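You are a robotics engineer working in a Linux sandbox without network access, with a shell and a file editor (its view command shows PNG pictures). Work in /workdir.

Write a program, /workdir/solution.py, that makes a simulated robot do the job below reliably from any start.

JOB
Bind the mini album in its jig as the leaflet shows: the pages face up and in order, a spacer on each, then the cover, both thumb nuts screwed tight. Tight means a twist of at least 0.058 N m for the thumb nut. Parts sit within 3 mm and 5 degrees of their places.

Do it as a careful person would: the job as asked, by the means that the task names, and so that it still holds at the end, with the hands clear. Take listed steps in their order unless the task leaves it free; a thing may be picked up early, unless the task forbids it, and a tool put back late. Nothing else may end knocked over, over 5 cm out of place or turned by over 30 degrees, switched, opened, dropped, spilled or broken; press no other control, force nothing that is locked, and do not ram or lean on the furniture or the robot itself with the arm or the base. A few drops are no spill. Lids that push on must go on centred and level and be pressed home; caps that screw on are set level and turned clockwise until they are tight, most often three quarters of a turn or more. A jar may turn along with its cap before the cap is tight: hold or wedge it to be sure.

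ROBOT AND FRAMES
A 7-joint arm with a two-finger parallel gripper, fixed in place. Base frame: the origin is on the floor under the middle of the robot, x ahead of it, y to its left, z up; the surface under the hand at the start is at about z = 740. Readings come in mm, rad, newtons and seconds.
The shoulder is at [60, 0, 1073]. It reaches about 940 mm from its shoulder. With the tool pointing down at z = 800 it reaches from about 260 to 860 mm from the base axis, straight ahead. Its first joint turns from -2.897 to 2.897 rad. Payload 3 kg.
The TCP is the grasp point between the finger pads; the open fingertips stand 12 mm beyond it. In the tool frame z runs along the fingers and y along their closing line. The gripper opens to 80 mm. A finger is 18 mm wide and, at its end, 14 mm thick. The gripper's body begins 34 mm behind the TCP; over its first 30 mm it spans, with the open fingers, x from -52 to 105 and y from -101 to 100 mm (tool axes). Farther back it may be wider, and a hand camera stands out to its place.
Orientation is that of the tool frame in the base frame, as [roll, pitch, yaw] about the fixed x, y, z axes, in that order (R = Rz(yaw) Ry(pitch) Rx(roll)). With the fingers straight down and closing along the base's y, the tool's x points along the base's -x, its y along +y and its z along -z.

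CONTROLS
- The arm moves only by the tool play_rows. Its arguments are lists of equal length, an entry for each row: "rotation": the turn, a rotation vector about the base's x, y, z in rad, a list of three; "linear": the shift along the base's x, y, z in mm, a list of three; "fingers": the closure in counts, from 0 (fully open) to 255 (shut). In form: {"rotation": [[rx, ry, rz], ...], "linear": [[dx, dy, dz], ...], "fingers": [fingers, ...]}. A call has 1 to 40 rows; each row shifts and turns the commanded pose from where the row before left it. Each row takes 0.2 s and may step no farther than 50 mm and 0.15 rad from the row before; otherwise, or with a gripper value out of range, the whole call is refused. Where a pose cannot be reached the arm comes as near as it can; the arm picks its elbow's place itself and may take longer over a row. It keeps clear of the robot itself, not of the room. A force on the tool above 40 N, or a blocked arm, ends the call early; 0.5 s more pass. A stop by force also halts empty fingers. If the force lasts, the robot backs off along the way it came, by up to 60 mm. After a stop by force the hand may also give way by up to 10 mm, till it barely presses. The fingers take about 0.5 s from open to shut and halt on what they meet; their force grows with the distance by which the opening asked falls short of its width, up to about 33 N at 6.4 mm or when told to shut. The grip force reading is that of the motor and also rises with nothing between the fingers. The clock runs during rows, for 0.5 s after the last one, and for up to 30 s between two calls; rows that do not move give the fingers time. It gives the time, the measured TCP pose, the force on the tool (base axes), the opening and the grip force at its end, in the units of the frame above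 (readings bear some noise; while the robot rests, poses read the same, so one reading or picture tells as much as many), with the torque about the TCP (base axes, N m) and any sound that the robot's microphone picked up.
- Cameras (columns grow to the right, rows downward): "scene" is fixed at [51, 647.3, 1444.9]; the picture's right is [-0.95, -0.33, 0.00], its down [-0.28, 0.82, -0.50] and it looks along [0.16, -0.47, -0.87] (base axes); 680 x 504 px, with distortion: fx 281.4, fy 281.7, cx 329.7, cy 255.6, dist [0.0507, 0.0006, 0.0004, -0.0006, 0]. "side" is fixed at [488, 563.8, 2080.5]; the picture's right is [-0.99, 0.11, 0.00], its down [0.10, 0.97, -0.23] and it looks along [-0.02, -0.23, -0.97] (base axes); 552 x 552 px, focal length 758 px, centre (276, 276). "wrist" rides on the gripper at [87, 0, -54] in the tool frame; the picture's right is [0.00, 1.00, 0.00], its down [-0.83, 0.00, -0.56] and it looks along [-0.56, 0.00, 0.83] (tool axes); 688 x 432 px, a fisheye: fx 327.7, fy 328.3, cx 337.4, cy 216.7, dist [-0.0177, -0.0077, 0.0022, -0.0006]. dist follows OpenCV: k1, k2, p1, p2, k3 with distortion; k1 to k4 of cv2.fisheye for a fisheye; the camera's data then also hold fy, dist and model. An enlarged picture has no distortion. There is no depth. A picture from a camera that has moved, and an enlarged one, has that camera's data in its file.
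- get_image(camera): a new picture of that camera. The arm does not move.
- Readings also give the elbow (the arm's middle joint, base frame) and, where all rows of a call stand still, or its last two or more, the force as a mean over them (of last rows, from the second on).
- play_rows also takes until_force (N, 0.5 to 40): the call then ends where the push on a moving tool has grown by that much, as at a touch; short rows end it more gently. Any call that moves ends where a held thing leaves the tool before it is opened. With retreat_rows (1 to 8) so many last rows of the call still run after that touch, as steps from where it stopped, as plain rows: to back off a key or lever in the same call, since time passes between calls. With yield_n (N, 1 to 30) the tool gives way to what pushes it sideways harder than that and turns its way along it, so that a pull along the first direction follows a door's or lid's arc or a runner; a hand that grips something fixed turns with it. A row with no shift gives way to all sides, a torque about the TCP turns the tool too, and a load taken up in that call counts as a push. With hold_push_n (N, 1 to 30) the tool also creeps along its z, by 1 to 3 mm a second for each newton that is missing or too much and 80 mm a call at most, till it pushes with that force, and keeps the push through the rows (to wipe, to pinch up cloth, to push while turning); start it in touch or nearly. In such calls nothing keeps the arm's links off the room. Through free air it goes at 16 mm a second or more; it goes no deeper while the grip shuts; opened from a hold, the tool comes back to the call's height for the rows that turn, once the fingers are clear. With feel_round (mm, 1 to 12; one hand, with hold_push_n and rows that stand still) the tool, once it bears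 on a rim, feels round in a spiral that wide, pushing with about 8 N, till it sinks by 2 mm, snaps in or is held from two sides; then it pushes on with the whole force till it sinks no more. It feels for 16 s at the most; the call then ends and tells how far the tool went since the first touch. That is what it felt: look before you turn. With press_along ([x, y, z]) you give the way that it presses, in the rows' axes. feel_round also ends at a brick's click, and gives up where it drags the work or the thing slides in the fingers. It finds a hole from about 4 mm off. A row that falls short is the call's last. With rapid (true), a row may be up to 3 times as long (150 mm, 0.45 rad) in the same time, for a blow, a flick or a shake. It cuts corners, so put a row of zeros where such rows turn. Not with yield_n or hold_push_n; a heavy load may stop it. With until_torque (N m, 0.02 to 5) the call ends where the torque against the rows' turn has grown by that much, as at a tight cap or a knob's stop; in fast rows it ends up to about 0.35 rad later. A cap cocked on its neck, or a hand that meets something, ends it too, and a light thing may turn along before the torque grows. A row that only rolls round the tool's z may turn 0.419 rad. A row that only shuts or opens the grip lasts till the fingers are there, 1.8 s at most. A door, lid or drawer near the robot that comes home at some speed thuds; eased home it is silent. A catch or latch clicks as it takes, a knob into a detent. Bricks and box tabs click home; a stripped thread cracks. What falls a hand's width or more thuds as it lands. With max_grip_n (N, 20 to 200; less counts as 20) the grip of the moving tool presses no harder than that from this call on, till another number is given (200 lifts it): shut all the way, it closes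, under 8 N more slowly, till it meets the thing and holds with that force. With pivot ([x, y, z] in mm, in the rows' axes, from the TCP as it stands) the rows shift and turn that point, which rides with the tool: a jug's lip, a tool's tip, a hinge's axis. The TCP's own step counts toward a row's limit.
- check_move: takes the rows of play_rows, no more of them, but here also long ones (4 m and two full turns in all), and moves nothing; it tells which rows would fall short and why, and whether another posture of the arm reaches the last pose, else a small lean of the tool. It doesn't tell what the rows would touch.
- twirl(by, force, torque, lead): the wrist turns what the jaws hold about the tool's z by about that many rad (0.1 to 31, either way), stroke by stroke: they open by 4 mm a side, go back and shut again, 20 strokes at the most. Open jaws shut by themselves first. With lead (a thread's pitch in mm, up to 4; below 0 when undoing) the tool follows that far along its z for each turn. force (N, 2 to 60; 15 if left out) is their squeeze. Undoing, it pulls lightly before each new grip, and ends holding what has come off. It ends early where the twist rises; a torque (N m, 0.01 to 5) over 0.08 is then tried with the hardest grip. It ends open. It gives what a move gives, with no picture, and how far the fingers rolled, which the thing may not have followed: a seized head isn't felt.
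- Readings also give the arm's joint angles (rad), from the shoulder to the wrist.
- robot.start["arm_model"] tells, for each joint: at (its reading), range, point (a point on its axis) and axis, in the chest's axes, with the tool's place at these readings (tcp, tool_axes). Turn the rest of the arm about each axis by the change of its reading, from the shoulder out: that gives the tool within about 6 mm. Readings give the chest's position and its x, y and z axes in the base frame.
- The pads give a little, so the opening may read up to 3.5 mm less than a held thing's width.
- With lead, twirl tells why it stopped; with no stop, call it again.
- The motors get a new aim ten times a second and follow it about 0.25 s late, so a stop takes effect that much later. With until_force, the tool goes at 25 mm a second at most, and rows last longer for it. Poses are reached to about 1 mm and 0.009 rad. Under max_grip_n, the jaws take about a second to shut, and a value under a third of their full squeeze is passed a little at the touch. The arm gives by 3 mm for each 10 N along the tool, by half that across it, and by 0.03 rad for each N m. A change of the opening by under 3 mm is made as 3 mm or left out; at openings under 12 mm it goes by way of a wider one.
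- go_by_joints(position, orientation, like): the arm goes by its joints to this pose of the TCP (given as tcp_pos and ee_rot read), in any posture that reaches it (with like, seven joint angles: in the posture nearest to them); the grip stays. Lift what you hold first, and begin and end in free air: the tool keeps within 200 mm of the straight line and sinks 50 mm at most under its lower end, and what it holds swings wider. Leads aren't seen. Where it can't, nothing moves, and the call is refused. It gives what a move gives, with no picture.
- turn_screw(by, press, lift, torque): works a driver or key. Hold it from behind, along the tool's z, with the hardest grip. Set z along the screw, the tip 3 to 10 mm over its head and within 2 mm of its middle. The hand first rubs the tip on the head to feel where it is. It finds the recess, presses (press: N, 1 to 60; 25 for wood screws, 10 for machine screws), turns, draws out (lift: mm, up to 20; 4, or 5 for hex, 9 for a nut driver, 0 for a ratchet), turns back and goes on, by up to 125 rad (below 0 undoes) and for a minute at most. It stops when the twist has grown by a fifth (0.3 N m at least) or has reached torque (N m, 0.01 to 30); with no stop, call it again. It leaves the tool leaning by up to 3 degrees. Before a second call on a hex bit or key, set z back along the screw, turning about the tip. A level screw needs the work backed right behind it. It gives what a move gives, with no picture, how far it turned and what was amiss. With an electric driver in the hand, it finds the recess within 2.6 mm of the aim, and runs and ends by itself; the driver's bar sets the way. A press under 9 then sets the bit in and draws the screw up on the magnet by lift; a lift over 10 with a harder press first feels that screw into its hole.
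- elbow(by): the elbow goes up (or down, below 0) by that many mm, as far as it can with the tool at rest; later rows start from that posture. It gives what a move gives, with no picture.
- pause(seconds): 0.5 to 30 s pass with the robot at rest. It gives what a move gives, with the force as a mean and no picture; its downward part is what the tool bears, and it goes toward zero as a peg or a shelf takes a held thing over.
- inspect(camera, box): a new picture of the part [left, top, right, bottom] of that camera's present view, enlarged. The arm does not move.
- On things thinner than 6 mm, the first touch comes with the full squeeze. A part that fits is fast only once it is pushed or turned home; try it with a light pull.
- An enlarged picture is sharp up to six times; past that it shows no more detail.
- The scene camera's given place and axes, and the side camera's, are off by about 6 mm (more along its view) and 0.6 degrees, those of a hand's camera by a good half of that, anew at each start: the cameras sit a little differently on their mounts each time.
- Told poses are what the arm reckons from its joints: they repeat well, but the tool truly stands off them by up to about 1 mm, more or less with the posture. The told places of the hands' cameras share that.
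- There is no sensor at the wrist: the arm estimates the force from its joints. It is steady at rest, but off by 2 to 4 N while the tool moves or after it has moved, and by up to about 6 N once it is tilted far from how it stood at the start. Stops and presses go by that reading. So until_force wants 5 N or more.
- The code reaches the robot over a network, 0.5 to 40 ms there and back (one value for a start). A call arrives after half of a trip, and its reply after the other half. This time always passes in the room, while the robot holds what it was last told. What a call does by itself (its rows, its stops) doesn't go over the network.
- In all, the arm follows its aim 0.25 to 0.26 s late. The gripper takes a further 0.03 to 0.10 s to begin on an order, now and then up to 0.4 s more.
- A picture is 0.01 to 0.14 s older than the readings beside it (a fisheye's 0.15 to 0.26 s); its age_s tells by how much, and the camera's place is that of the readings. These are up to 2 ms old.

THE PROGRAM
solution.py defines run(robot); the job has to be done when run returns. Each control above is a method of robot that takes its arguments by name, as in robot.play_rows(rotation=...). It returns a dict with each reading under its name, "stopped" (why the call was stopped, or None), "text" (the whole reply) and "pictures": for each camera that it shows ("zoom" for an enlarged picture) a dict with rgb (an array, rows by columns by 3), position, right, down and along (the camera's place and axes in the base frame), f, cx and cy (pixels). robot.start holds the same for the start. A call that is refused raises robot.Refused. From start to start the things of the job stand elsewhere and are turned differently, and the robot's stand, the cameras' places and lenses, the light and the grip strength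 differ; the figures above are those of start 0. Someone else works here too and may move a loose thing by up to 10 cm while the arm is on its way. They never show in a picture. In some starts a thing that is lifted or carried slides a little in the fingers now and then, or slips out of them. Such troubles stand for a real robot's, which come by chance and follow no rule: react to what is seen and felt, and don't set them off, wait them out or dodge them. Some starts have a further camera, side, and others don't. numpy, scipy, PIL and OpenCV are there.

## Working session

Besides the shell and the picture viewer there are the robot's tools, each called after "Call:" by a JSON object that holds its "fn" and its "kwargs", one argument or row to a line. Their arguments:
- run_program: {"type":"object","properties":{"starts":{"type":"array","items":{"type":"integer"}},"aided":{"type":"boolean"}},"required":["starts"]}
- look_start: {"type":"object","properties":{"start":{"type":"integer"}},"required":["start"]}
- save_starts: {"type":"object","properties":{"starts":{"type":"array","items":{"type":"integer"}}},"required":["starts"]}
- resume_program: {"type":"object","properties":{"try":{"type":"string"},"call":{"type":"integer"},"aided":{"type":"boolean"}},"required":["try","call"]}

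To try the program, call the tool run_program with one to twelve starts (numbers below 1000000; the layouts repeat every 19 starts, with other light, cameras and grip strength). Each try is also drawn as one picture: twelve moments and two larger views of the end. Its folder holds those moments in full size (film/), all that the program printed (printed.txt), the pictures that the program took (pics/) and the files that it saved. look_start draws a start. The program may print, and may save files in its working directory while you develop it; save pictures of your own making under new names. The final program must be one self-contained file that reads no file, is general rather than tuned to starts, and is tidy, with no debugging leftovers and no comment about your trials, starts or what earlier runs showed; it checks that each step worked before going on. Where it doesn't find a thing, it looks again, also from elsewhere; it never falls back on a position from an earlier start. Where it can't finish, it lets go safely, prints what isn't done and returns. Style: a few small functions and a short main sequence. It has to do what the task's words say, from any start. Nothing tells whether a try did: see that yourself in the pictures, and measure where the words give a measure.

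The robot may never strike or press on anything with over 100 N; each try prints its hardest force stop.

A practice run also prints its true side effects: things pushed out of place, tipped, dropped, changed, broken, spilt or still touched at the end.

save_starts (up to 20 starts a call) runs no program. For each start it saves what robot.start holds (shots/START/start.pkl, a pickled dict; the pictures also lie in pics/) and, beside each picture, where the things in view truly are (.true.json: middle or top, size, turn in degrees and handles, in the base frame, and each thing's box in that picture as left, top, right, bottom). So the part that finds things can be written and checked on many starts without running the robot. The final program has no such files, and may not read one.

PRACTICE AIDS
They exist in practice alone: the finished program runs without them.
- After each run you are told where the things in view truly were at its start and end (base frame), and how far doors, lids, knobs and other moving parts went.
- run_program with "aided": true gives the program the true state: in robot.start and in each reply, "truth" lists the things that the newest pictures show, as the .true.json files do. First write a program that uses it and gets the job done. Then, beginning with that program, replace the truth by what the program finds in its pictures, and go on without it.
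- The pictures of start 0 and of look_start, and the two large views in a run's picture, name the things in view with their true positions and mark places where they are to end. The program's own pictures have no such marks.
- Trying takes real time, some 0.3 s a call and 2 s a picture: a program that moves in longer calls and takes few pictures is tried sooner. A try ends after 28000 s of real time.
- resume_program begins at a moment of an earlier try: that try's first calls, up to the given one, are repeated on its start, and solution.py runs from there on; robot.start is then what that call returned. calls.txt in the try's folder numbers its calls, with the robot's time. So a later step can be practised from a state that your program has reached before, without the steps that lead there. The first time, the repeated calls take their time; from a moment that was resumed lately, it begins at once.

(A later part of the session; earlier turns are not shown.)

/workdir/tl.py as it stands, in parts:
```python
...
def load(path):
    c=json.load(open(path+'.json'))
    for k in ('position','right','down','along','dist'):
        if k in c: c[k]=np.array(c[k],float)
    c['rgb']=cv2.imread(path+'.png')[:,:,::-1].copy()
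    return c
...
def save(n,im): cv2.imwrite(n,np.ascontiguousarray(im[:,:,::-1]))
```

View /workdir/v/a.png

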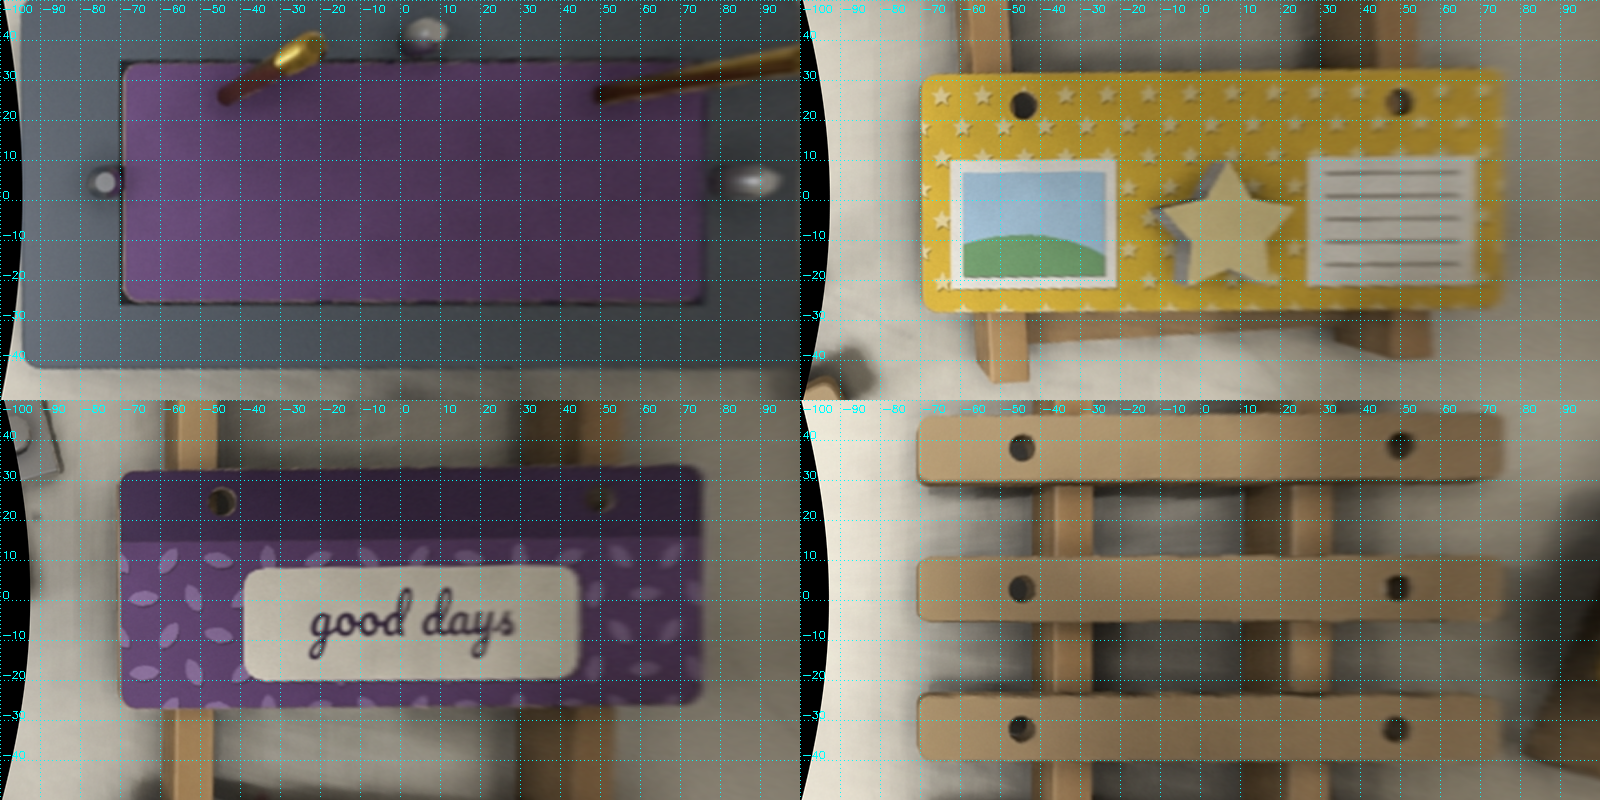

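View /workdir/v/b.png

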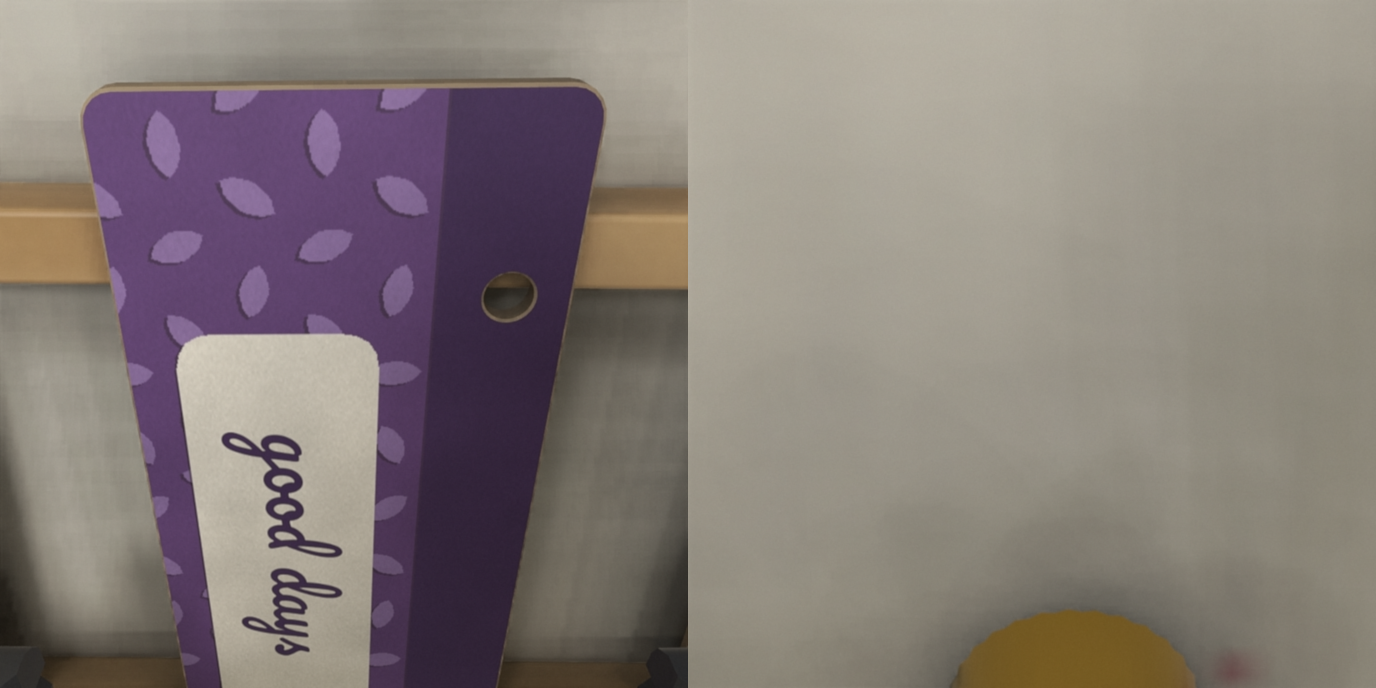

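```bash
cd /workdir; cat > explore2.py <<'E'
import numpy as np, pickle
from scipy.spatial.transform import Rotation as Rot
def down(yaw):
    return Rot.from_euler('z',yaw)*Rot.from_euler('y',np.pi)
LOG=[]
def brief(r):
    return f"t={r['clock']} p={r['tcp_pos']} r={r['ee_rot']} F={r['force']} M={r['moment']} w={r['width']} g={r['grasp_force']} j7={r['joint angles'][6]} stop={r['stopped']}"
class Arm:
    def __init__(s,robot):
        s.r=robot; s.last=robot.start; s.f=0
    @property
    def p(s): return np.array(s.last['tcp_pos'])
    @property
    def R(s): return Rot.from_euler('xyz',s.last['ee_rot'])
    def go(s,p,R=None,step=40,fine=0,**kw):
        R=s.R if R is None else R
        for k in range(1+fine):
            d=np.array(p,float)-s.p; w=(R*s.R.inv()).as_rotvec()
            if k and np.linalg.norm(d)<0.3 and np.linalg.norm(w)<0.003: break
            n=int(max(1,np.ceil(np.linalg.norm(d)/step),np.ceil(np.linalg.norm(w)/0.14)))
            s.last=s.r.play_rows(rotation=[(w/n).tolist()]*n,linear=[(d/n).tolist()]*n,fingers=[s.f]*n,**kw)
            print('  err',(s.p-p).round(1),((s.R*R.inv()).as_rotvec()*1000).round(),'F',s.last['force'],'w',s.last['width'],s.last['stopped'] or '')
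    def grip(s,w,**kw):
        s.f=int(round(255*(1-w/80)))
        s.last=s.r.play_rows(rotation=[[0,0,0]]*2,linear=[[0,0,0]]*2,fingers=[s.f]*2,**kw)
        print(' grip',w,brief(s.last))
    def pic(s,tag,box=None):
        r=s.r.get_image(camera='wrist') if box is None else s.r.inspect(camera='wrist',box=box)
        c=r['pictures']['wrist' if box is None else 'zoom']
        if not LOG: print('keys',list(r))
        LOG.append(dict(tag=tag,cam=c,p=s.p,rot=s.last['ee_rot'],w=s.last['width'],truth=r.get('truth')))
        pickle.dump(LOG,open('log.pkl','wb'))
        return r
BOX=[184,70,494,420]
def run(robot):
    a=Arm(robot)
    T=robot.start['truth']
    b=[t for t in T if t['name']=='album back'][0]; c=np.array(b['centre']); c[2]=0; y=np.radians(b['yaw'])
    ex=np.array([np.cos(y),np.sin(y),0]); ey=np.array([-np.sin(y),np.cos(y),0]); ez=np.array([0,0,1.])
    a.go(c-60*ey+1040*ez,down(y+np.pi/2)*Rot.from_euler('y',0.5)); a.pic('over')
    a.go(c-60*ey+1040*ez,down(y+np.pi/2)); a.pic('over')
    for dy,tx,ty,z in ((np.pi/2,0,0,870),(np.pi,0,0,830),(np.pi/2,0,0.5,850),(0,0.4,0.4,850),(0,-0.4,0.4,850),(0,0,0,850),(0,0,0,815)):
        a.go(c+z*ez,down(y+dy)*Rot.from_euler('xy',[tx,ty])); a.pic('cal'); a.pic('cal',BOX)
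    sp=sorted([t for t in T if t['name']=='spacer strip'],key=lambda t:-np.dot(t['centre'],ey))
    top=759
    for n in ('heart','s','star','s','leaf','s','butterfly','s','flower','s','album cover'):
        t=sp.pop(0) if n=='s' else [t for t in T if t['name'].startswith(n)][0]
        p=np.array(t['centre']); p[2]=0; R=down(np.radians(t['yaw'])); w=16 if n=='s' else 58
        print('==',n)
        a.go(p+830*ez,R); a.pic('look '+n)
        a.grip(w+(4 if n=='s' else 12))
        a.go(p+775*ez,R,fine=1); a.go(p+760*ez,R,step=8,until_force=10)
        a.grip(0,max_grip_n=20)
        a.go(p+820*ez,R,step=20)
        q=c+(21*ey if n=='s' else 0)
        a.go(q+820*ez,down(y)); a.go(q+812*ez,down(y),fine=3); a.pic('held '+n,BOX)
        tip=max(top+(4 if n=='s' else 0),766)+1
        a.go(q+(tip+12)*ez,down(y),step=5,until_force=8); a.pic('down '+n,BOX)
        a.grip(w+8)
        a.go(q+830*ez,down(y)); r=a.pic('placed '+n,BOX)
        print([(t['name'],t['centre'],t['yaw'],t['tilt']) for t in r['truth'] if np.linalg.norm(np.array(t['centre'])[:2]-c[:2])<40])
        top+={'s':4,'album cover':3}.get(n,2)
    a.go([a.p[0],a.p[1],900])
E
cp explore2.py solution.py
```

```text
(no output)
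```

Call:
{"fn": "run_program", "kwargs": {
  "starts": [0],
  "aided": true
}}

```text
start 0: the program ran to its end; ended at 212 s after 235 calls; force stops 1, the hardest at 40 N; side effects: none; picture: runs/003_start0/film.png
truly, at the start (base frame, mm): heart page middle [331.0, 414.0, 755.0], turned -29.0 degrees; spacer strip middle [408.0, 176.0, 754.0], turned -37.0 degrees; star page middle [570.0, 105.0, 755.0], turned -64.0 degrees; spacer strip middle [428.0, 204.0, 754.0], turned -37.0 degrees; leaf page middle [285.0, 337.0, 755.0], turned -32.0 degrees; spacer strip middle [449.0, 231.0, 754.0], turned -37.0 degrees; butterfly page middle [726.0, 193.0, 755.0], turned -58.0 degrees; spacer strip middle [469.0, 258.0, 754.0], turned -37.0 degrees; flower page middle [377.0, 491.0, 755.0], turned -33.0 degrees; spacer strip middle [489.0, 285.0, 754.0], turned -37.0 degrees; album cover middle [648.0, 149.0, 753.0], turned -60.0 degrees; thumb nut middle [436.0, 554.0, 746.0], turned 18.0 degrees; thumb nut middle [597.0, 430.0, 746.0], turned 108.0 degrees; spacer rest middle [449.0, 231.0, 746.0], turned -37.0 degrees; album back middle [559.0, 329.0, 778.0], turned -45.0 degrees; page rest middle [648.0, 149.0, 746.0], turned -61.0 degrees
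truly, at the end (base frame, mm): heart page middle [559.0, 328.0, 763.0], turned -46.0 degrees; spacer strip middle [574.0, 343.0, 787.0], turned -46.0 degrees; star page middle [559.0, 328.0, 769.0], turned -46.0 degrees; spacer strip middle [587.0, 375.0, 772.0], turned -1.0 degrees; leaf page middle [559.0, 328.0, 775.0], turned -46.0 degrees; spacer strip middle [585.0, 387.0, 766.0], turned 16.0 degrees; butterfly page middle [725.0, 192.0, 755.0], turned -58.0 degrees; spacer strip middle [574.0, 343.0, 769.0], turned -46.0 degrees; flower page middle [559.0, 329.0, 785.0], turned -46.0 degrees; spacer strip middle [574.0, 343.0, 763.0], turned -46.0 degrees; album cover middle [558.0, 327.0, 793.0], turned -43.0 degrees; thumb nut middle [436.0, 554.0, 746.0], turned 18.0 degrees; thumb nut middle [597.0, 430.0, 746.0], turned 108.0 degrees; album back middle [559.0, 328.0, 779.0], turned -46.0 degrees; spacer rest middle [449.0, 231.0, 746.0], turned -37.0 degrees; leaflet middle [723.0, 513.0, 873.0], turned -46.0 degrees
nded pose now lies on the row's line, as far along as the tool got
 grip 24 t=193.6 p=[573.4, 343.7, 807.2] r=[3.135, 0.002, 2.358] F=[-0.5, 0.9, 1.0] M=[0.0, 0.06, -0.02] w=24.4 g=0.1 j7=1.211 stop=None
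  err [-0.3 -0.   0. ] [1. 3. 2.] F [-1.3, 0.0, 0.7] w 24.4 
[('heart page', [559.0, 328.0, 763.0], -46.0, 3), ('spacer strip', [574.0, 345.0, 802.0], -45.0, 3), ('star page', [559.0, 328.0, 769.0], -46.0, 3), ('leaf page', [559.0, 328.0, 775.0], -46.0, 3), ('spacer strip', [574.0, 343.0, 769.0], -46.0, 3), ('flower page', [559.0, 329.0, 787.0], -46.0, 7), ('spacer strip', [574.0, 343.0, 763.0], -46.0, 3), ('album back', [559.0, 328.0, 779.0], -46.0, 3)]
== album cover
  err [ 0.5 -0.3  0.8] [2. 0. 1.] F [0.5, 1.6, 1.0] w 24.4 
 grip 70 t=197.3 p=[648.4, 148.5, 830.7] r=[3.141, 0.0, 2.093] F=[-0.4, 0.4, 0.9] M=[-0.02, 0.14, -0.04] w=69.9 g=0.1 j7=1.098 stop=None
  err [0.2 0.5 0. ] [-0.  1. -0.] F [-1.0, 0.8, -1.1] w 69.9 
  err [-0.1  0.3 -0.1] [ 0. -1. -1.] F [-1.3, 0.9, -1.1] w 69.9 
  err [ 0.4 -1.2 -0.1] [ 0. -1. -1.] F [0.4, 0.0, 0.9] w 69.9 
 grip 0 t=201.5 p=[648.4, 147.8, 760.0] r=[3.141, 0.0, 2.093] F=[0.4, 0.0, 1.0] M=[0.14, 0.14, -0.12] w=57.3 g=19.6 j7=1.058 stop=None
  err [-0.6  0.7 -0.4] [ 0. -1. -1.] F [-1.1, 0.1, -0.3] w 57.3 
  err [0.  0.2 0.5] [-5.  3.  7.] F [1.5, 1.5, 1.2] w 57.3 
  err [-0.6 -0.6 -0.5] [-0. -3. -1.] F [-1.7, 0.2, 0.1] w 57.3 
  err [0.3 0.7 0.8] [-0. -3. -1.] F [-1.3, 0.1, -0.8] w 57.3 
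  err [-0.1 -0.3 -0.7] [ 5.  7. -2.] F [-0.8, -0.1, 0.1] w 57.3 
  err [0.5 0.1 0.6] [-0. -3. -1.] F [-2.2, 1.4, -0.5] w 57.3 
  err [0.5 0.2 5.8] [ 3. -9. -2.] F [0.4, 0.8, 0.9] w 57.3 stopped in row 3: the force on the tool changed by as much as was asked; the commanded pose now lies on the row's line, as far along as the tool got
 grip 66 t=209.8 p=[559.6, 329.2, 807.8] r=[3.14, -0.002, 2.363] F=[-0.5, 0.9, 1.7] M=[0.06, 0.07, 0.0] w=66.4 g=0.0 j7=1.201 stop=None
  err [-0.6 -0.6  0. ] [-7. -2. -2.] F [-0.1, 0.4, 0.2] w 66.4 
[('heart page', [559.0, 328.0, 763.0], -46.0, 3), ('spacer strip', [574.0, 343.0, 787.0], -46.0, 7), ('star page', [559.0, 328.0, 769.0], -46.0, 3), ('leaf page', [559.0, 328.0, 775.0], -46.0, 3), ('spacer strip', [574.0, 343.0, 769.0], -46.0, 3), ('flower page', [559.0, 329.0, 785.0], -46.0, 6), ('spacer strip', [574.0, 343.0, 763.0], -46.0, 3), ('album cover', [558.0, 327.0, 793.0], -43.0, 11), ('album back', [559.0, 328.0, 779.0], -46.0, 3)]
  err [ 0.   0.2 -0.4] [ 1. -1.  0.] F [-1.1, -1.0, 0.5] w 66.4
```

```bash
cd /workdir; ls runs/003_start0; cut -c1-330 runs/003_start0/printed.txt | sed 's/; the commanded pose now.*//; s/stopped in row \([0-9]*\): the force on the tool changed by as much as was asked/STOP\1/' | head -130
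```

```text
calls.txt
film
film.png
log.pkl
pics
printed.txt
solution.py
  err [-0.4 -0.3 -0.1] [-3.  1.  4.] F [0.4, -0.2, -0.7] w 80.0 
keys ['stopped', 'text', 'taken', 'truth', 'pictures']
  err [ 0.3  0.7 -0.2] [ 1.  1. -2.] F [0.8, -0.5, 1.2] w 80.0 
  err [-0.6 -0.4 -0.1] [-0.  3. -4.] F [0.3, 1.0, 0.8] w 80.0 
  err [ 0.4 -0.3  0.8] [2. 5. 5.] F [-0.9, 1.0, 0.2] w 80.0 
  err [ 0.8 -0.7 -0.1] [ 2. -4. -4.] F [0.0, 1.0, 0.0] w 80.0 
  err [-0.2  0.4 -0.3] [1. 6. 0.] F [0.2, 0.9, 1.9] w 80.0 
  err [ 0.1  0.1 -0.6] [-2. -4. -4.] F [0.2, -1.4, 1.6] w 80.0 
  err [-0.3  0.  -0.3] [2. 5. 4.] F [1.2, -0.3, 1.5] w 80.0 
  err [0.7 0.  0.9] [-3. -4. -3.] F [0.7, 0.2, 1.6] w 80.0 
== heart
  err [-0.9 -0.2 -0.5] [-3. -3.  1.] F [1.5, 0.1, 0.6] w 80.0 
 grip 70 t=21.1 p=[330.2, 413.7, 829.6] r=[-3.14, 0.002, 2.636] F=[1.4, 0.3, 0.7] M=[0.08, 0.31, -0.07] w=69.9 g=0.1 j7=1.408 stop=None
  err [ 0.4  0.4 -0.5] [ 3.  2. -2.] F [0.1, 0.7, 0.1] w 69.9 
  err [-0.4 -0.4  0.2] [ 3.  2. -2.] F [1.0, 0.3, 0.9] w 69.9 
  err [0.2 0.7 0.1] [-5.  3.  6.] F [-0.3, 0.7, 1.9] w 69.9 
 grip 0 t=25.3 p=[331.3, 414.5, 760.0] r=[-3.136, 0.0, 2.641] F=[-0.2, 0.6, 1.8] M=[0.02, -0.01, 0.03] w=57.1 g=18.9 j7=1.351 stop=None
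  err [-0.5 -0.1 -0.5] [-3.  2. -3.] F [-1.0, 0.3, 1.2] w 57.1 
  err [-0.1 -0.6  0.4] [ 3. -6.  2.] F [-0.5, 0.2, -0.6] w 57.1 
  err [-0.5  0.2 -0.2] [ 0. -0.  2.] F [-0.1, 1.0, 0.6] w 57.1 
  err [0.6 0.8 1.2] [ 1. -1.  2.] F [-0.8, -0.7, -1.2] w 57.1 
  err [-0.4 -0.2 -0.3] [ 0. -0. -7.] F [-1.5, 0.3, 1.2] w 57.1 
  err [ 0.6  0.1 -0.4] [-0.  0.  2.] F [0.2, 1.2, 2.8] w 57.1 
  err [ 0.9  0.7 18.6] [ 4. -4.  2.] F [-1.9, -0.3, 0.7] w 57.1 stopped in row 5: the force on the tool passed its limit at 40 N (the readings are from after the stop); the commanded pose is now the measured one
 grip 66 t=34.1 p=[560.1, 329.8, 797.6] r=[3.136, 0.0, 2.358] F=[-1.6, 0.0, 0.7] M=[0.14, -0.05, 0.01] w=66.1 g=0.0 j7=1.175 stop=None
  err [-0.9 -0.5  0.2] [ 4. -4.  2.] F [-1.1, 0.1, -0.5] w 66.1 
[('heart page', [559.0, 329.0, 762.0], -45.0, 0), ('album back', [560.0, 329.0, 778.0], -45.0, 0)]
== s
  err [0.2 0.1 0.1] [-1.  1.  0.] F [1.5, 1.3, 0.2] w 66.1 
 grip 20 t=38.4 p=[489.5, 285.2, 830.2] r=[-3.138, -0.002, 2.496] F=[0.6, 0.7, -0.2] M=[0.08, 0.23, 0.04] w=19.9 g=0.0 j7=1.084 stop=None
  err [0.9 0.1 0. ] [-2.  4.  0.] F [0.0, 0.2, 0.2] w 19.9 
  err [-1.   0.4  0. ] [ 1. -5.  0.] F [-1.5, 0.4, -0.2] w 19.9 
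  err [ 0.5  0.  -0.5] [-2.  4.  0.] F [-1.8, 0.5, 0.2] w 19.9 
 grip 0 t=42.7 p=[489.5, 285.0, 759.5] r=[-3.138, -0.002, 2.496] F=[-1.9, 0.5, 0.2] M=[-0.08, -0.12, -0.06] w=15.3 g=19.9 j7=1.018 stop=None
  err [-0.6 -0.1 -0.3] [-1.  1. -2.] F [-0.3, 0.2, 0.3] w 15.3 
  err [0.3 0.2 0.1] [-3. -7.  2.] F [-0.3, -0.8, 0.6] w 15.3 
  err [ 0.1 -0.3  0.6] [3. 4. 2.] F [0.0, 0.7, 1.9] w 15.3 
  err [-0.1 -0.2 -0.8] [3. 4. 2.] F [0.2, 0.2, -0.1] w 15.3 
  err [0.6 0.7 0.6] [-2. -7. -5.] F [-0.4, 0.6, 0.4] w 15.3 
  err [-0.  -0.6  0.5] [-5. -0. -5.] F [-1.6, 1.3, 0.0] w 15.3 
  err [ 0.2  0.3 18.8] [ 0.  3. -0.] F [0.3, 0.1, 2.4] w 15.3 STOP5
 grip 24 t=50.7 p=[574.0, 344.1, 797.9] r=[-3.14, -0.002, 2.356] F=[0.0, 0.0, 1.9] M=[0.1, 0.04, 0.0] w=24.4 g=0.1 j7=1.201 stop=None
  err [-1.2 -0.1  0.5] [ 1. -1.  4.] F [-0.6, -0.4, -0.5] w 24.4 
[('heart page', [559.0, 329.0, 762.0], -45.0, 0), ('spacer strip', [574.0, 345.0, 793.0], -45.0, 0), ('album back', [559.0, 329.0, 778.0], -45.0, 0)]
== star
  err [ 0.7 -0.1 -0.2] [2. 0. 0.] F [-0.2, 0.3, 2.1] w 24.4 
 grip 70 t=56.1 p=[570.8, 104.2, 830.0] r=[3.141, -0.004, 2.025] F=[0.2, 1.6, 0.6] M=[0.03, 0.15, -0.03] w=69.5 g=0.0 j7=1.098 stop=None
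  err [ 0.1  0.  -1.1] [-6.  1. -1.] F [-0.6, 0.3, 2.5] w 69.5 
  err [-0.5  1.1  0.7] [4. 1. 0.] F [-1.1, 0.3, -0.3] w 69.5 
  err [ 0.4 -0.1  0. ] [ 3.  3. -2.] F [-2.0, 0.0, 0.8] w 69.5 
 grip 0 t=60.4 p=[570.5, 104.7, 759.8] r=[-3.14, 0.003, 2.025] F=[0.6, -0.5, 1.0] M=[0.19, 0.18, 0.02] w=57.1 g=19.3 j7=1.021 stop=None
  err [-0.5 -0.4 -0.1] [-3.  0.  0.] F [-0.9, 0.0, 1.3] w 57.1 
  err [ 0.1 -0.1  0. ] [ 7. -3. -7.] F [0.9, 0.1, 2.7] w 57.1 
  err [-0.1  0.4  1. ] [-3.  3.  2.] F [-1.7, -0.7, -0.5] w 57.1 
  err [ 0.  -0.7 -0.5] [ 0. -5.  2.] F [-0.6, 0.6, 0.1] w 57.1 
  err [-0.2  0.6 -0.6] [-4.  4.  2.] F [0.4, 0.5, 0.0] w 57.1 
  err [ 0.  -0.3  0.3] [ 8. -1.  2.] F [-1.1, 1.2, -0.2] w 57.1 
  err [ 0.8  0.2 15.8] [-4. -3. -1.] F [-0.8, -0.2, 0.3] w 57.3 STOP6
 grip 66 t=69.1 p=[559.0, 329.2, 794.9] r=[-3.141, 0.005, 2.355] F=[1.3, 0.6, 0.7] M=[0.1, 0.32, 0.06] w=66.4 g=0.1 j7=1.192 stop=None
  err [ 0.4  0.1 -0.1] [ 5.  0. -2.] F [0.0, 1.1, 1.0] w 66.4 
[('heart page', [559.0, 329.0, 762.0], -45.0, 0), ('star page', [560.0, 330.0, 790.0], -45.0, 8), ('spacer strip', [575.0, 344.0, 763.0], -45.0, 0), ('album back', [559.0, 329.0, 778.0], -45.0, 0)]
== s
  err [-0.3 -0.7 -0.5] [2. 1. 5.] F [1.0, 0.0, -0.2] w 66.4 
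 grip 20 t=73.5 p=[468.9, 257.2, 829.5] r=[-3.142, -0.002, 2.501] F=[1.5, 0.5, -0.5] M=[0.15, 0.31, 0.01] w=20.6 g=0.1 j7=1.065 stop=None
  err [0.4 0.4 0.3] [ 2.  1. -4.] F [-0.6, 0.3, 0.1] w 20.6 
  err [0.2 0.5 0.3] [-6. -2. -3.] F [-0.2, -0.2, 0.9] w 20.6 
  err [-0.5  0.  -0.5] [2. 1. 5.] F [-0.1, 0.9, 0.5] w 20.6 
 grip 0 t=77.4 p=[468.4, 258.0, 759.5] r=[-3.142, -0.002, 2.501] F=[-0.2, 1.0, 0.5] M=[0.04, 0.09, 0.07] w=15.3 g=20.7 j7=0.981 stop=None
  err [-0.1 -0.3 -0.1] [ 2.  1. -2.] F [0.1, 0.1, 0.7] w 15.3 
  err [0.7 0.1 0.6] [-5.  3.  2.] F [-0.5, 0.5, 0.9] w 15.3 
  err [-0.1 -0.  -0.5] [-1. -6.  4.] F [0.5, 1.1, 2.4] w 15.3 
  err [ 0.2 -0.2  0.5] [ 5.  5. -5.] F [-0.6, 0.6, 1.0] w 15.3 
  err [ 0.1 -0.2 -0.2] [-5.  3.  2.] F [-0.3, 0.8, -0.8] w 15.3 
  err [-0.1 -0.1 -0.2] [-1. -6.  4.] F [-1.0, -0.3, 1.0] w 15.3 
  err [-0.5  0.4  0.1] [ 5.  3. -7.] F [-0.9, 0.1, 0.5] w 15.3 
 grip 24 t=86.0 p=[573.4, 344.3, 784.1] r=[-3.14, -0.007, 2.351] F=[-0.1, 0.2, 1.8] M=[0.05, 0.15, -0.02] w=24.4 g=0.1 j7=1.204 stop=None
  err [-0.6 -0.7 -0.3] [-2. -5.  4.] F [-0.2, -0.9, -0.6] w 24.4 
[('heart page', [559.0, 330.0, 762.0], -45.0, 0), ('star page', [560.0, 329.0, 768.0], -45.0, 0), ('spacer strip', [574.0, 344.0, 769.0], -45.0, 0), ('spacer strip', [574.0, 344.0, 763.0], -45.0, 0), ('album back', [559.0, 329.0, 778.0], -45.0, 0)]
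== leaf
  err [ 0.   0.1 -0.4] [ 6. -1. -5.] F [0.9, 0.6, -0.3] w 24.4 
 grip 70 t=90.4 p=[285.6, 337.1, 829.9] r=[3.14, -0.003, 2.578] F=[0.5, 1.1, 0.4] M=[0.04, 0.19, 0.02] w=70.3 g=0.0 j7=1.489 stop=None
  err [ 0.6 -0.4 -0.3] [0. 3. 2.] F [0.1, 1.2, -0.3] w 70.3 
  err [-0.1  0.3  0.6] [0. 3. 3.] F [0.2, 0.2, 1.0] w 70.3 
  err [-0.6  0.1  0.1] [-3. -4. -3.] F [-0.4, 0.2, 1.1] w 70.3 
 grip 0 t=94.7 p=[284.5, 337.1, 760.2] r=[3.142, 0.005, 2.58] F=[-0.4, 0.2, 1.2] M=[-0.01, 0.14, -0.02] w=56.9 g=19.8 j7=1.361 stop=None
  err [ 0.3 -0.4  0. ] [-3. -4. -3.] F [-0.5, -0.4, 0.1] w 56.9 
  err [-1.1  1.  -0.2] [ 7. -1.  5.] F [-0.1, 0.9, 0.5] w 56.9 
  err [ 0.9 -0.9 -0.1] [-5.  5. -3.] F [0.6, -0.2, 0.5] w 56.9 
  err [0.2 0.2 0. ] [ 5. -1.  6.] F [-0.7, 1.1, -0.9] w 56.9 
  err [0.5 0.2 0. ] [-4. -3. -3.] F [-0.9, 0.2, 0.6] w 56.9 
  err [-0.6  0.3 -0.4] [ 5. -0. -3.] F [0.1, 0.3, 0.0] w 56.9 
  err [ 0.4 -0.1 14.3] [ 5. -1. -3.] F [0.7, 1.4, 2.5] w 57.1 STOP5
 grip 66 t=105.0 p=[559.1, 328.5, 798.2] r=[-3.138, 0.002, 2.36] F=[-0.8, 0.0, 0.3] M=[0.14, 0.07, -0.15] w=66.1 g=0.1 j7=1.187 stop=None
  err [-1.3 -0.6 -0.5] [ 3.  2. -5.] F [-0.4, 0.7, 1.2] w 66.1 
[('heart page', [559.0, 329.0, 762.0], -45.0, 0), ('star page', [560.0, 329.0, 768.0], -45.0, 0), ('leaf page', [560.0, 329.0, 784.0], -45.0, 21), ('spacer strip', [574.0, 344.0, 769.0], -45.0, 0), ('spacer strip', [575.0, 344.0, 763.0], -45.0, 0), ('album back', [559.0, 329.0, 778.0], -45.0, 0)]
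== s
  err [0.7 1.1 0.5] [ 3. -2.  1.] F [-0.2, 1.2, 0.6] w 66.1 
 grip 20 t=109.6 p=[449.7, 232.0, 830.4] r=[3.14, 0.0, 2.497] F=[-0.1, 1.2, 0.7] M=[0.09, 0.08, -0.05] w=20.2 g=0.0 j7=1.052 stop=None
  err [0.3 0.  0.9] [ 3. -2.  0.] F [0.5, -0.2, 0.0] w 20.2 
  err [ 0.1  0.  -0.6] [ 1. -1.  2.] F [-1.1, 0.2, 0.4] w 20.2 
  err [ 0.2  0.4 -0.1] [-7.  5.  0.] F [0.2, 1.2, -0.2] w 20.2 
 grip 0 t=114.0 p=[448.8, 230.6, 759.6] r=[-3.133, 0.0, 2.496] F=[-0.1, 0.7, 0.7] M=[-0.06, 0.03, -0.03] w=15.3 g=19.9 j7=0.949 stop=None
  err [-0.6  0.6  0.1] [4. 3. 2.] F [-1.8, 0.9, 0.4] w 15.3 
  err [ 0.8 -0.3 -0.1] [-5. -7.  2.] F [1.0, -0.4, -0.7] w 15.3 
  err [-0.4 -0.2  0.8] [ 3.  2. -7.] F [0.0, -0.3, 1.5] w 15.3 
  err [ 0.2 -0.1 -0.3] [2. 3. 2.] F [1.9, 0.5, 0.9] w 15.3 
  err [-0.1  0.3 -0.2] [-7.  0.  4.] F [0.0, -0.9, -0.5] w 15.3 
  err [-0. -0.  0.] [ 5. -5. -7.] F [-2.6, 0.2, 0.8] w 15.3 
  err [1.  0.1 2.5] [-1. -3.  2.] F [-1.1, -0.7, 6.7] w 15.3 
 grip 24 t=122.9 p=[574.6, 343.8, 792.5] r=[3.14, 0.003, 2.358] F=[-1.0, -0.4, 1.5] M=[0.0, 0.04, 0.09] w=24.4 g=0.0 j7=1.206 stop=None
  err [-1.4  0.2 -2.7] [5. 7. 2.] F [0.0, 0.1, 0.3] w 24.4 
[('heart page', [559.0, 329.0, 762.0], -45.0, 0), ('star page', [560.0, 329.0, 768.0], -45.0, 0), ('leaf page', [560.0, 329.0, 774.0], -45.0, 0), ('spacer strip', [574.0, 345.0, 788.0], -45.0, 7), ('spacer strip', [574.0, 344.0, 769.0], -45.0, 0), ('spacer strip', [575.0, 344.0, 763.0], -45.0, 0), ('album back', [559.0, 329.0, 7
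== butterfly
  err [ 0.5 -0.9  0.2] [-0.  4.  2.] F [-1.0, 0.6, 2.3] w 24.4 
 grip 70 t=126.9 p=[726.6, 192.1, 829.8] r=[-3.138, 0.006, 2.129] F=[0.5, -0.9, 1.4] M=[0.15, 0.2, 0.01] w=69.9 g=0.0 j7=1.126 stop=None
  err [ 0.5 -0.1  0.5] [ 1.  0. -0.] F [-1.9, 0.2, 2.4] w 69.9 
  err [-0.3  0.3  0.7] [ 1.  0. -0.] F [-0.9, -1.1, 2.0] w 69.9 
  err [-0.4  0.  -0.7] [ 1.  0. -0.] F [1.3, 0.3, 1.9] w 69.9 
 grip 0 t=131.1 p=[725.7, 193.0, 759.4] r=[3.141, -0.001, 2.129] F=[1.3, 0.5, 2.1] M=[0.11, 0.25, 0.01] w=57.3 g=17.0 j7=1.107 stop=None
  err [-0.4  0.2 -0.3] [-5. -2. -0.] F [0.2, -0.8, 1.8] w 42.0 stopped in row 4: the held thing left the tool; the commanded pose is now the measured one
  err [-0.7 -0.8  0.1] [-1. -6. -3.] F [0.6, 0.1, 1.1] w 0.0 
  err [ 0.4  1.2 -0.3] [-3.  5.  7.] F [0.4, 1.7, 0.1] w 0.0 
  err [ 0.1 -0.3  0.6] [ 6.  1. -2.] F [1.2, 0.5, 0.3] w 0.0 
  err [-0.2 -0.5 -0.9] [-3. -1. -0.] F [-0.5, 0.6, -0.3] w 0.0 
  err [-0.1  0.5  0.2] [-3. -1. -2.] F [-0.6, 1.9, 0.3] w 0.0 
  err [ 0.4 -0.5  0.6] [ 5.  2. -1.] F [-1.0, -0.4, 0.5] w 0.0 
 grip 66 t=140.1 p=[559.4, 328.7, 789.9] r=[3.14, -0.007, 2.358] F=[0.4, 0.0, 1.3] M=[0.16, 0.33, -0.08] w=65.7 g=0.1 j7=1.196 stop=None
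  err [-0.4 -0.3  0.4] [-3.  3. -0.] F [0.9, 0.3, 0.1] w 65.7 
[('heart page', [557.0, 327.0, 764.0], -47.0, 3), ('star page', [558.0, 327.0, 770.0], -48.0, 3), ('leaf page', [558.0, 328.0, 776.0], -48.0, 3), ('spacer strip', [573.0, 342.0, 770.0], -48.0, 3), ('spacer strip', [573.0, 341.0, 764.0], -48.0, 3), ('album back', [557.0, 328.0, 780.0], -48.0, 3)]
== s
```

View /workdir/runs/003_start0/film.png

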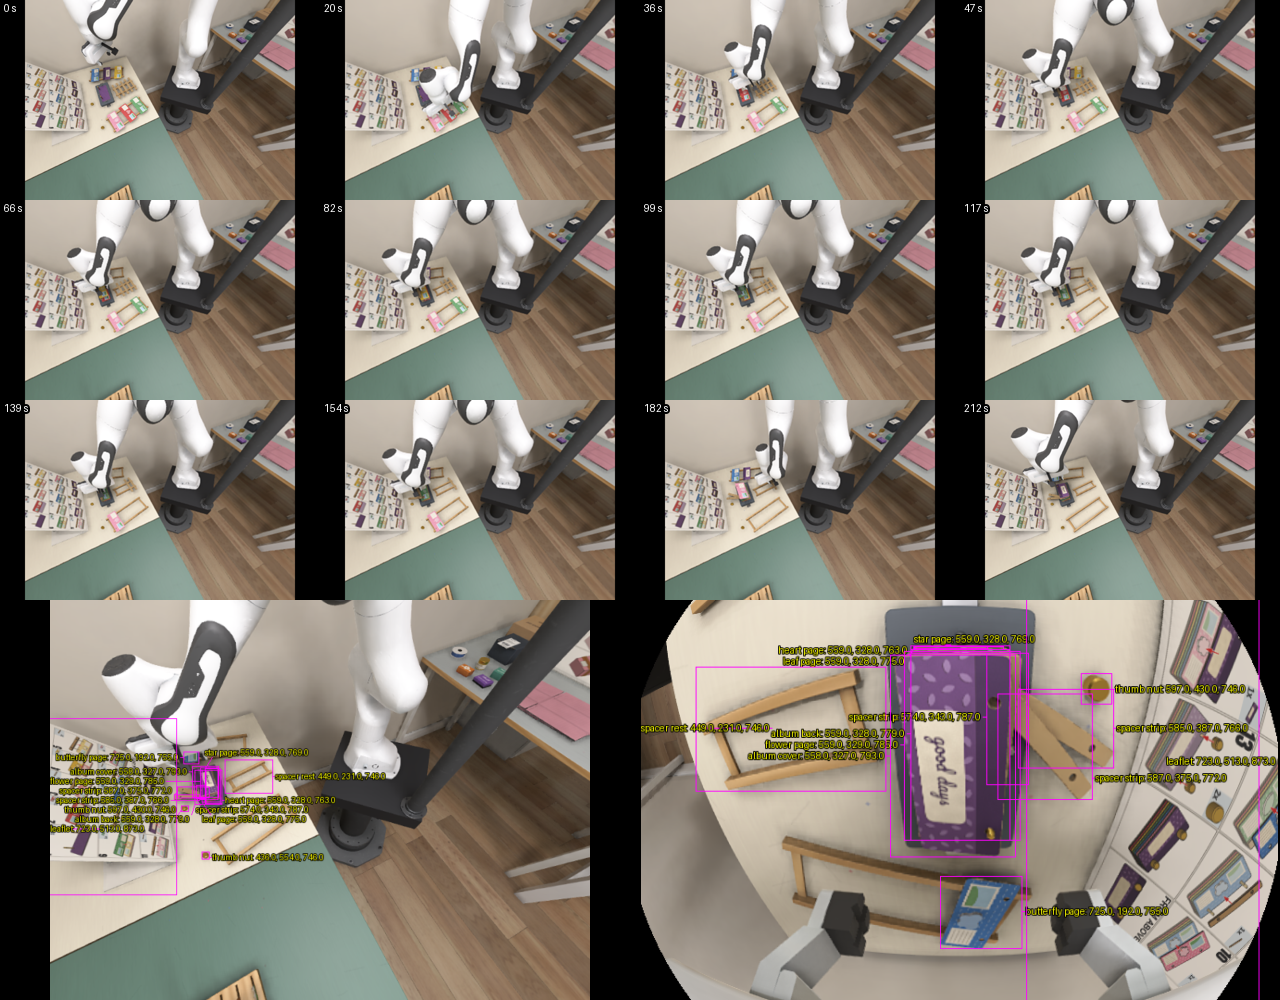

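```bash
cd /workdir; python3 - <<'E'
import pickle,sys
from tl import *
L=pickle.load(open('runs/003_start0/log.pkl','rb'))
for i,l in enumerate(L): print(i,l['tag'],l['p'],round(l['cam']['f']),l['cam']['cx'],l['cam']['cy'],end=' | ')
g=lambda i:L[i]['cam']['rgb']
save('v/a.png',np.vstack([np.hstack([g(i) for i in (7,15)]),np.hstack([g(i) for i in (17,22)])]))
E
```

```text
0 over [ 516.2  286.3 1039.9] 328 337.4 216.7 | 1 over [ 516.9  287.3 1039.8] 328 337.4 216.7 | 2 cal [558.4 328.6 869.9] 328 337.4 216.7 | 3 cal [558.4 328.6 869.9] 516 339.9 273.3 | 4 cal [559.4 328.7 830.8] 328 337.4 216.7 | 5 cal [559.4 328.7 830.8] 516 339.9 273.3 | 6 cal [559.8 328.3 849.9] 328 337.4 216.7 | 7 cal [559.8 328.3 849.9] 516 339.9 273.3 | 8 cal [558.8 329.4 849.7] 328 337.4 216.7 | 9 cal [558.8 329.4 849.7] 516 339.9 273.3 | 10 cal [559.1 329.1 849.4] 328 337.4 216.7 | 11 cal [559.1 329.1 849.4] 516 339.9 273.3 | 12 cal [558.7 329.  849.7] 328 337.4 216.7 | 13 cal [558.7 329.  849.7] 516 339.9 273.3 | 14 cal [559.7 329.  815.9] 328 337.4 216.7 | 15 cal [559.7 329.  815.9] 516 339.9 273.3 | 16 look heart [330.1 413.8 829.5] 328 337.4 216.7 | 17 held heart [559.6 329.1 811.6] 516 339.9 273.3 | 18 down heart [559.9 329.7 797.6] 516 339.9 273.3 | 19 placed heart [558.1 328.5 830.2] 516 339.9 273.3 | 20 look s [489.2 285.1 830.1] 328 337.4 216.7 | 21 held s [573.8 343.2 812.5] 516 339.9 273.3 | 22 down s [574.  344.1 797.8] 516 339.9 273.3 | 23 placed s [572.6 343.7 830.5] 516 339.9 273.3 | 24 look star [570.7 104.9 829.8] 328 337.4 216.7 | 25 held star [559.  328.7 812.3] 516 339.9 273.3 | 26 down star [559.8 329.2 794.8] 516 339.9 273.3 | 27 placed star [559.4 329.1 829.9] 516 339.9 273.3 | 28 look s [468.7 257.3 829.5] 328 337.4 216.7 | 29 held s [573.7 343.7 811.8] 516 339.9 273.3 |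 30 down s [573.3 344.2 784.1] 516 339.9 273.3 | 31 placed s [573.2 343.1 829.7] 516 339.9 273.3 | 32 look leaf [285.  337.1 829.6] 328 337.4 216.7 | 33 held leaf [558.4 329.3 811.6] 516 339.9 273.3 | 34 down leaf [559.4 328.9 798.3] 516 339.9 273.3 | 35 placed leaf [557.7 328.4 829.5] 516 339.9 273.3 | 36 look s [449.7 232.1 830.5] 328 337.4 216.7 | 37 held s [573.8 343.8 812. ] 516 339.9 273.3 | 38 down s [574.8 343.9 792.5] 516 339.9 273.3 | 39 placed s [572.4 344.  827.3] 516 339.9 273.3 | 40 look butterfly [726.5 192.1 830.2] 328 337.4 216.7 | 41 held butterfly [558.9 329.5 812.2] 516 339.9 273.3 | 42 down butterfly [559.4 328.5 790.6] 516 339.9 273.3 | 43 placed butterfly [558.6 328.7 830.4] 516 339.9 273.3 | 44 look s [427.7 204.1 830.3] 328 337.4 216.7 | 45 held s [573.8 344.6 812.1] 516 339.9 273.3 | 46 down s [574.  344.3 807.4] 516 339.9 273.3 | 47 placed s [572.8 343.6 830.1] 516 339.9 273.3 | 48 look flower [377.5 491.6 830.5] 328 337.4 216.7 | 49 held flower [559.2 328.4 811.3] 516 339.9 273.3 | 50 down flower [560.2 329.5 804.3] 516 339.9 273.3 | 51 placed flower [559.4 328.5 830.6] 516 339.9 273.3 | 52 look s [407.7 176.6 829.5] 328 337.4 216.7 | 53 held s [573.6 343.7 812.9] 516 339.9 273.3 | 54 down s [574.1 344.3 808. ] 516 339.9 273.3 | 55 placed s [573.5 343.8 830. ] 516 339.9 273.3 | 56 look album cover [648.5 148.7 830.8] 328 337.4 216.7 | 57 held album cover [559.5 329.1 812.6] 516 339.9 273.3 | 58 down album cover [559.5 329.2 807.8] 516 339.9 273.3 | 59 placed album cover [558.4 328.4 830. ] 516 339.9 273.3 | 
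```

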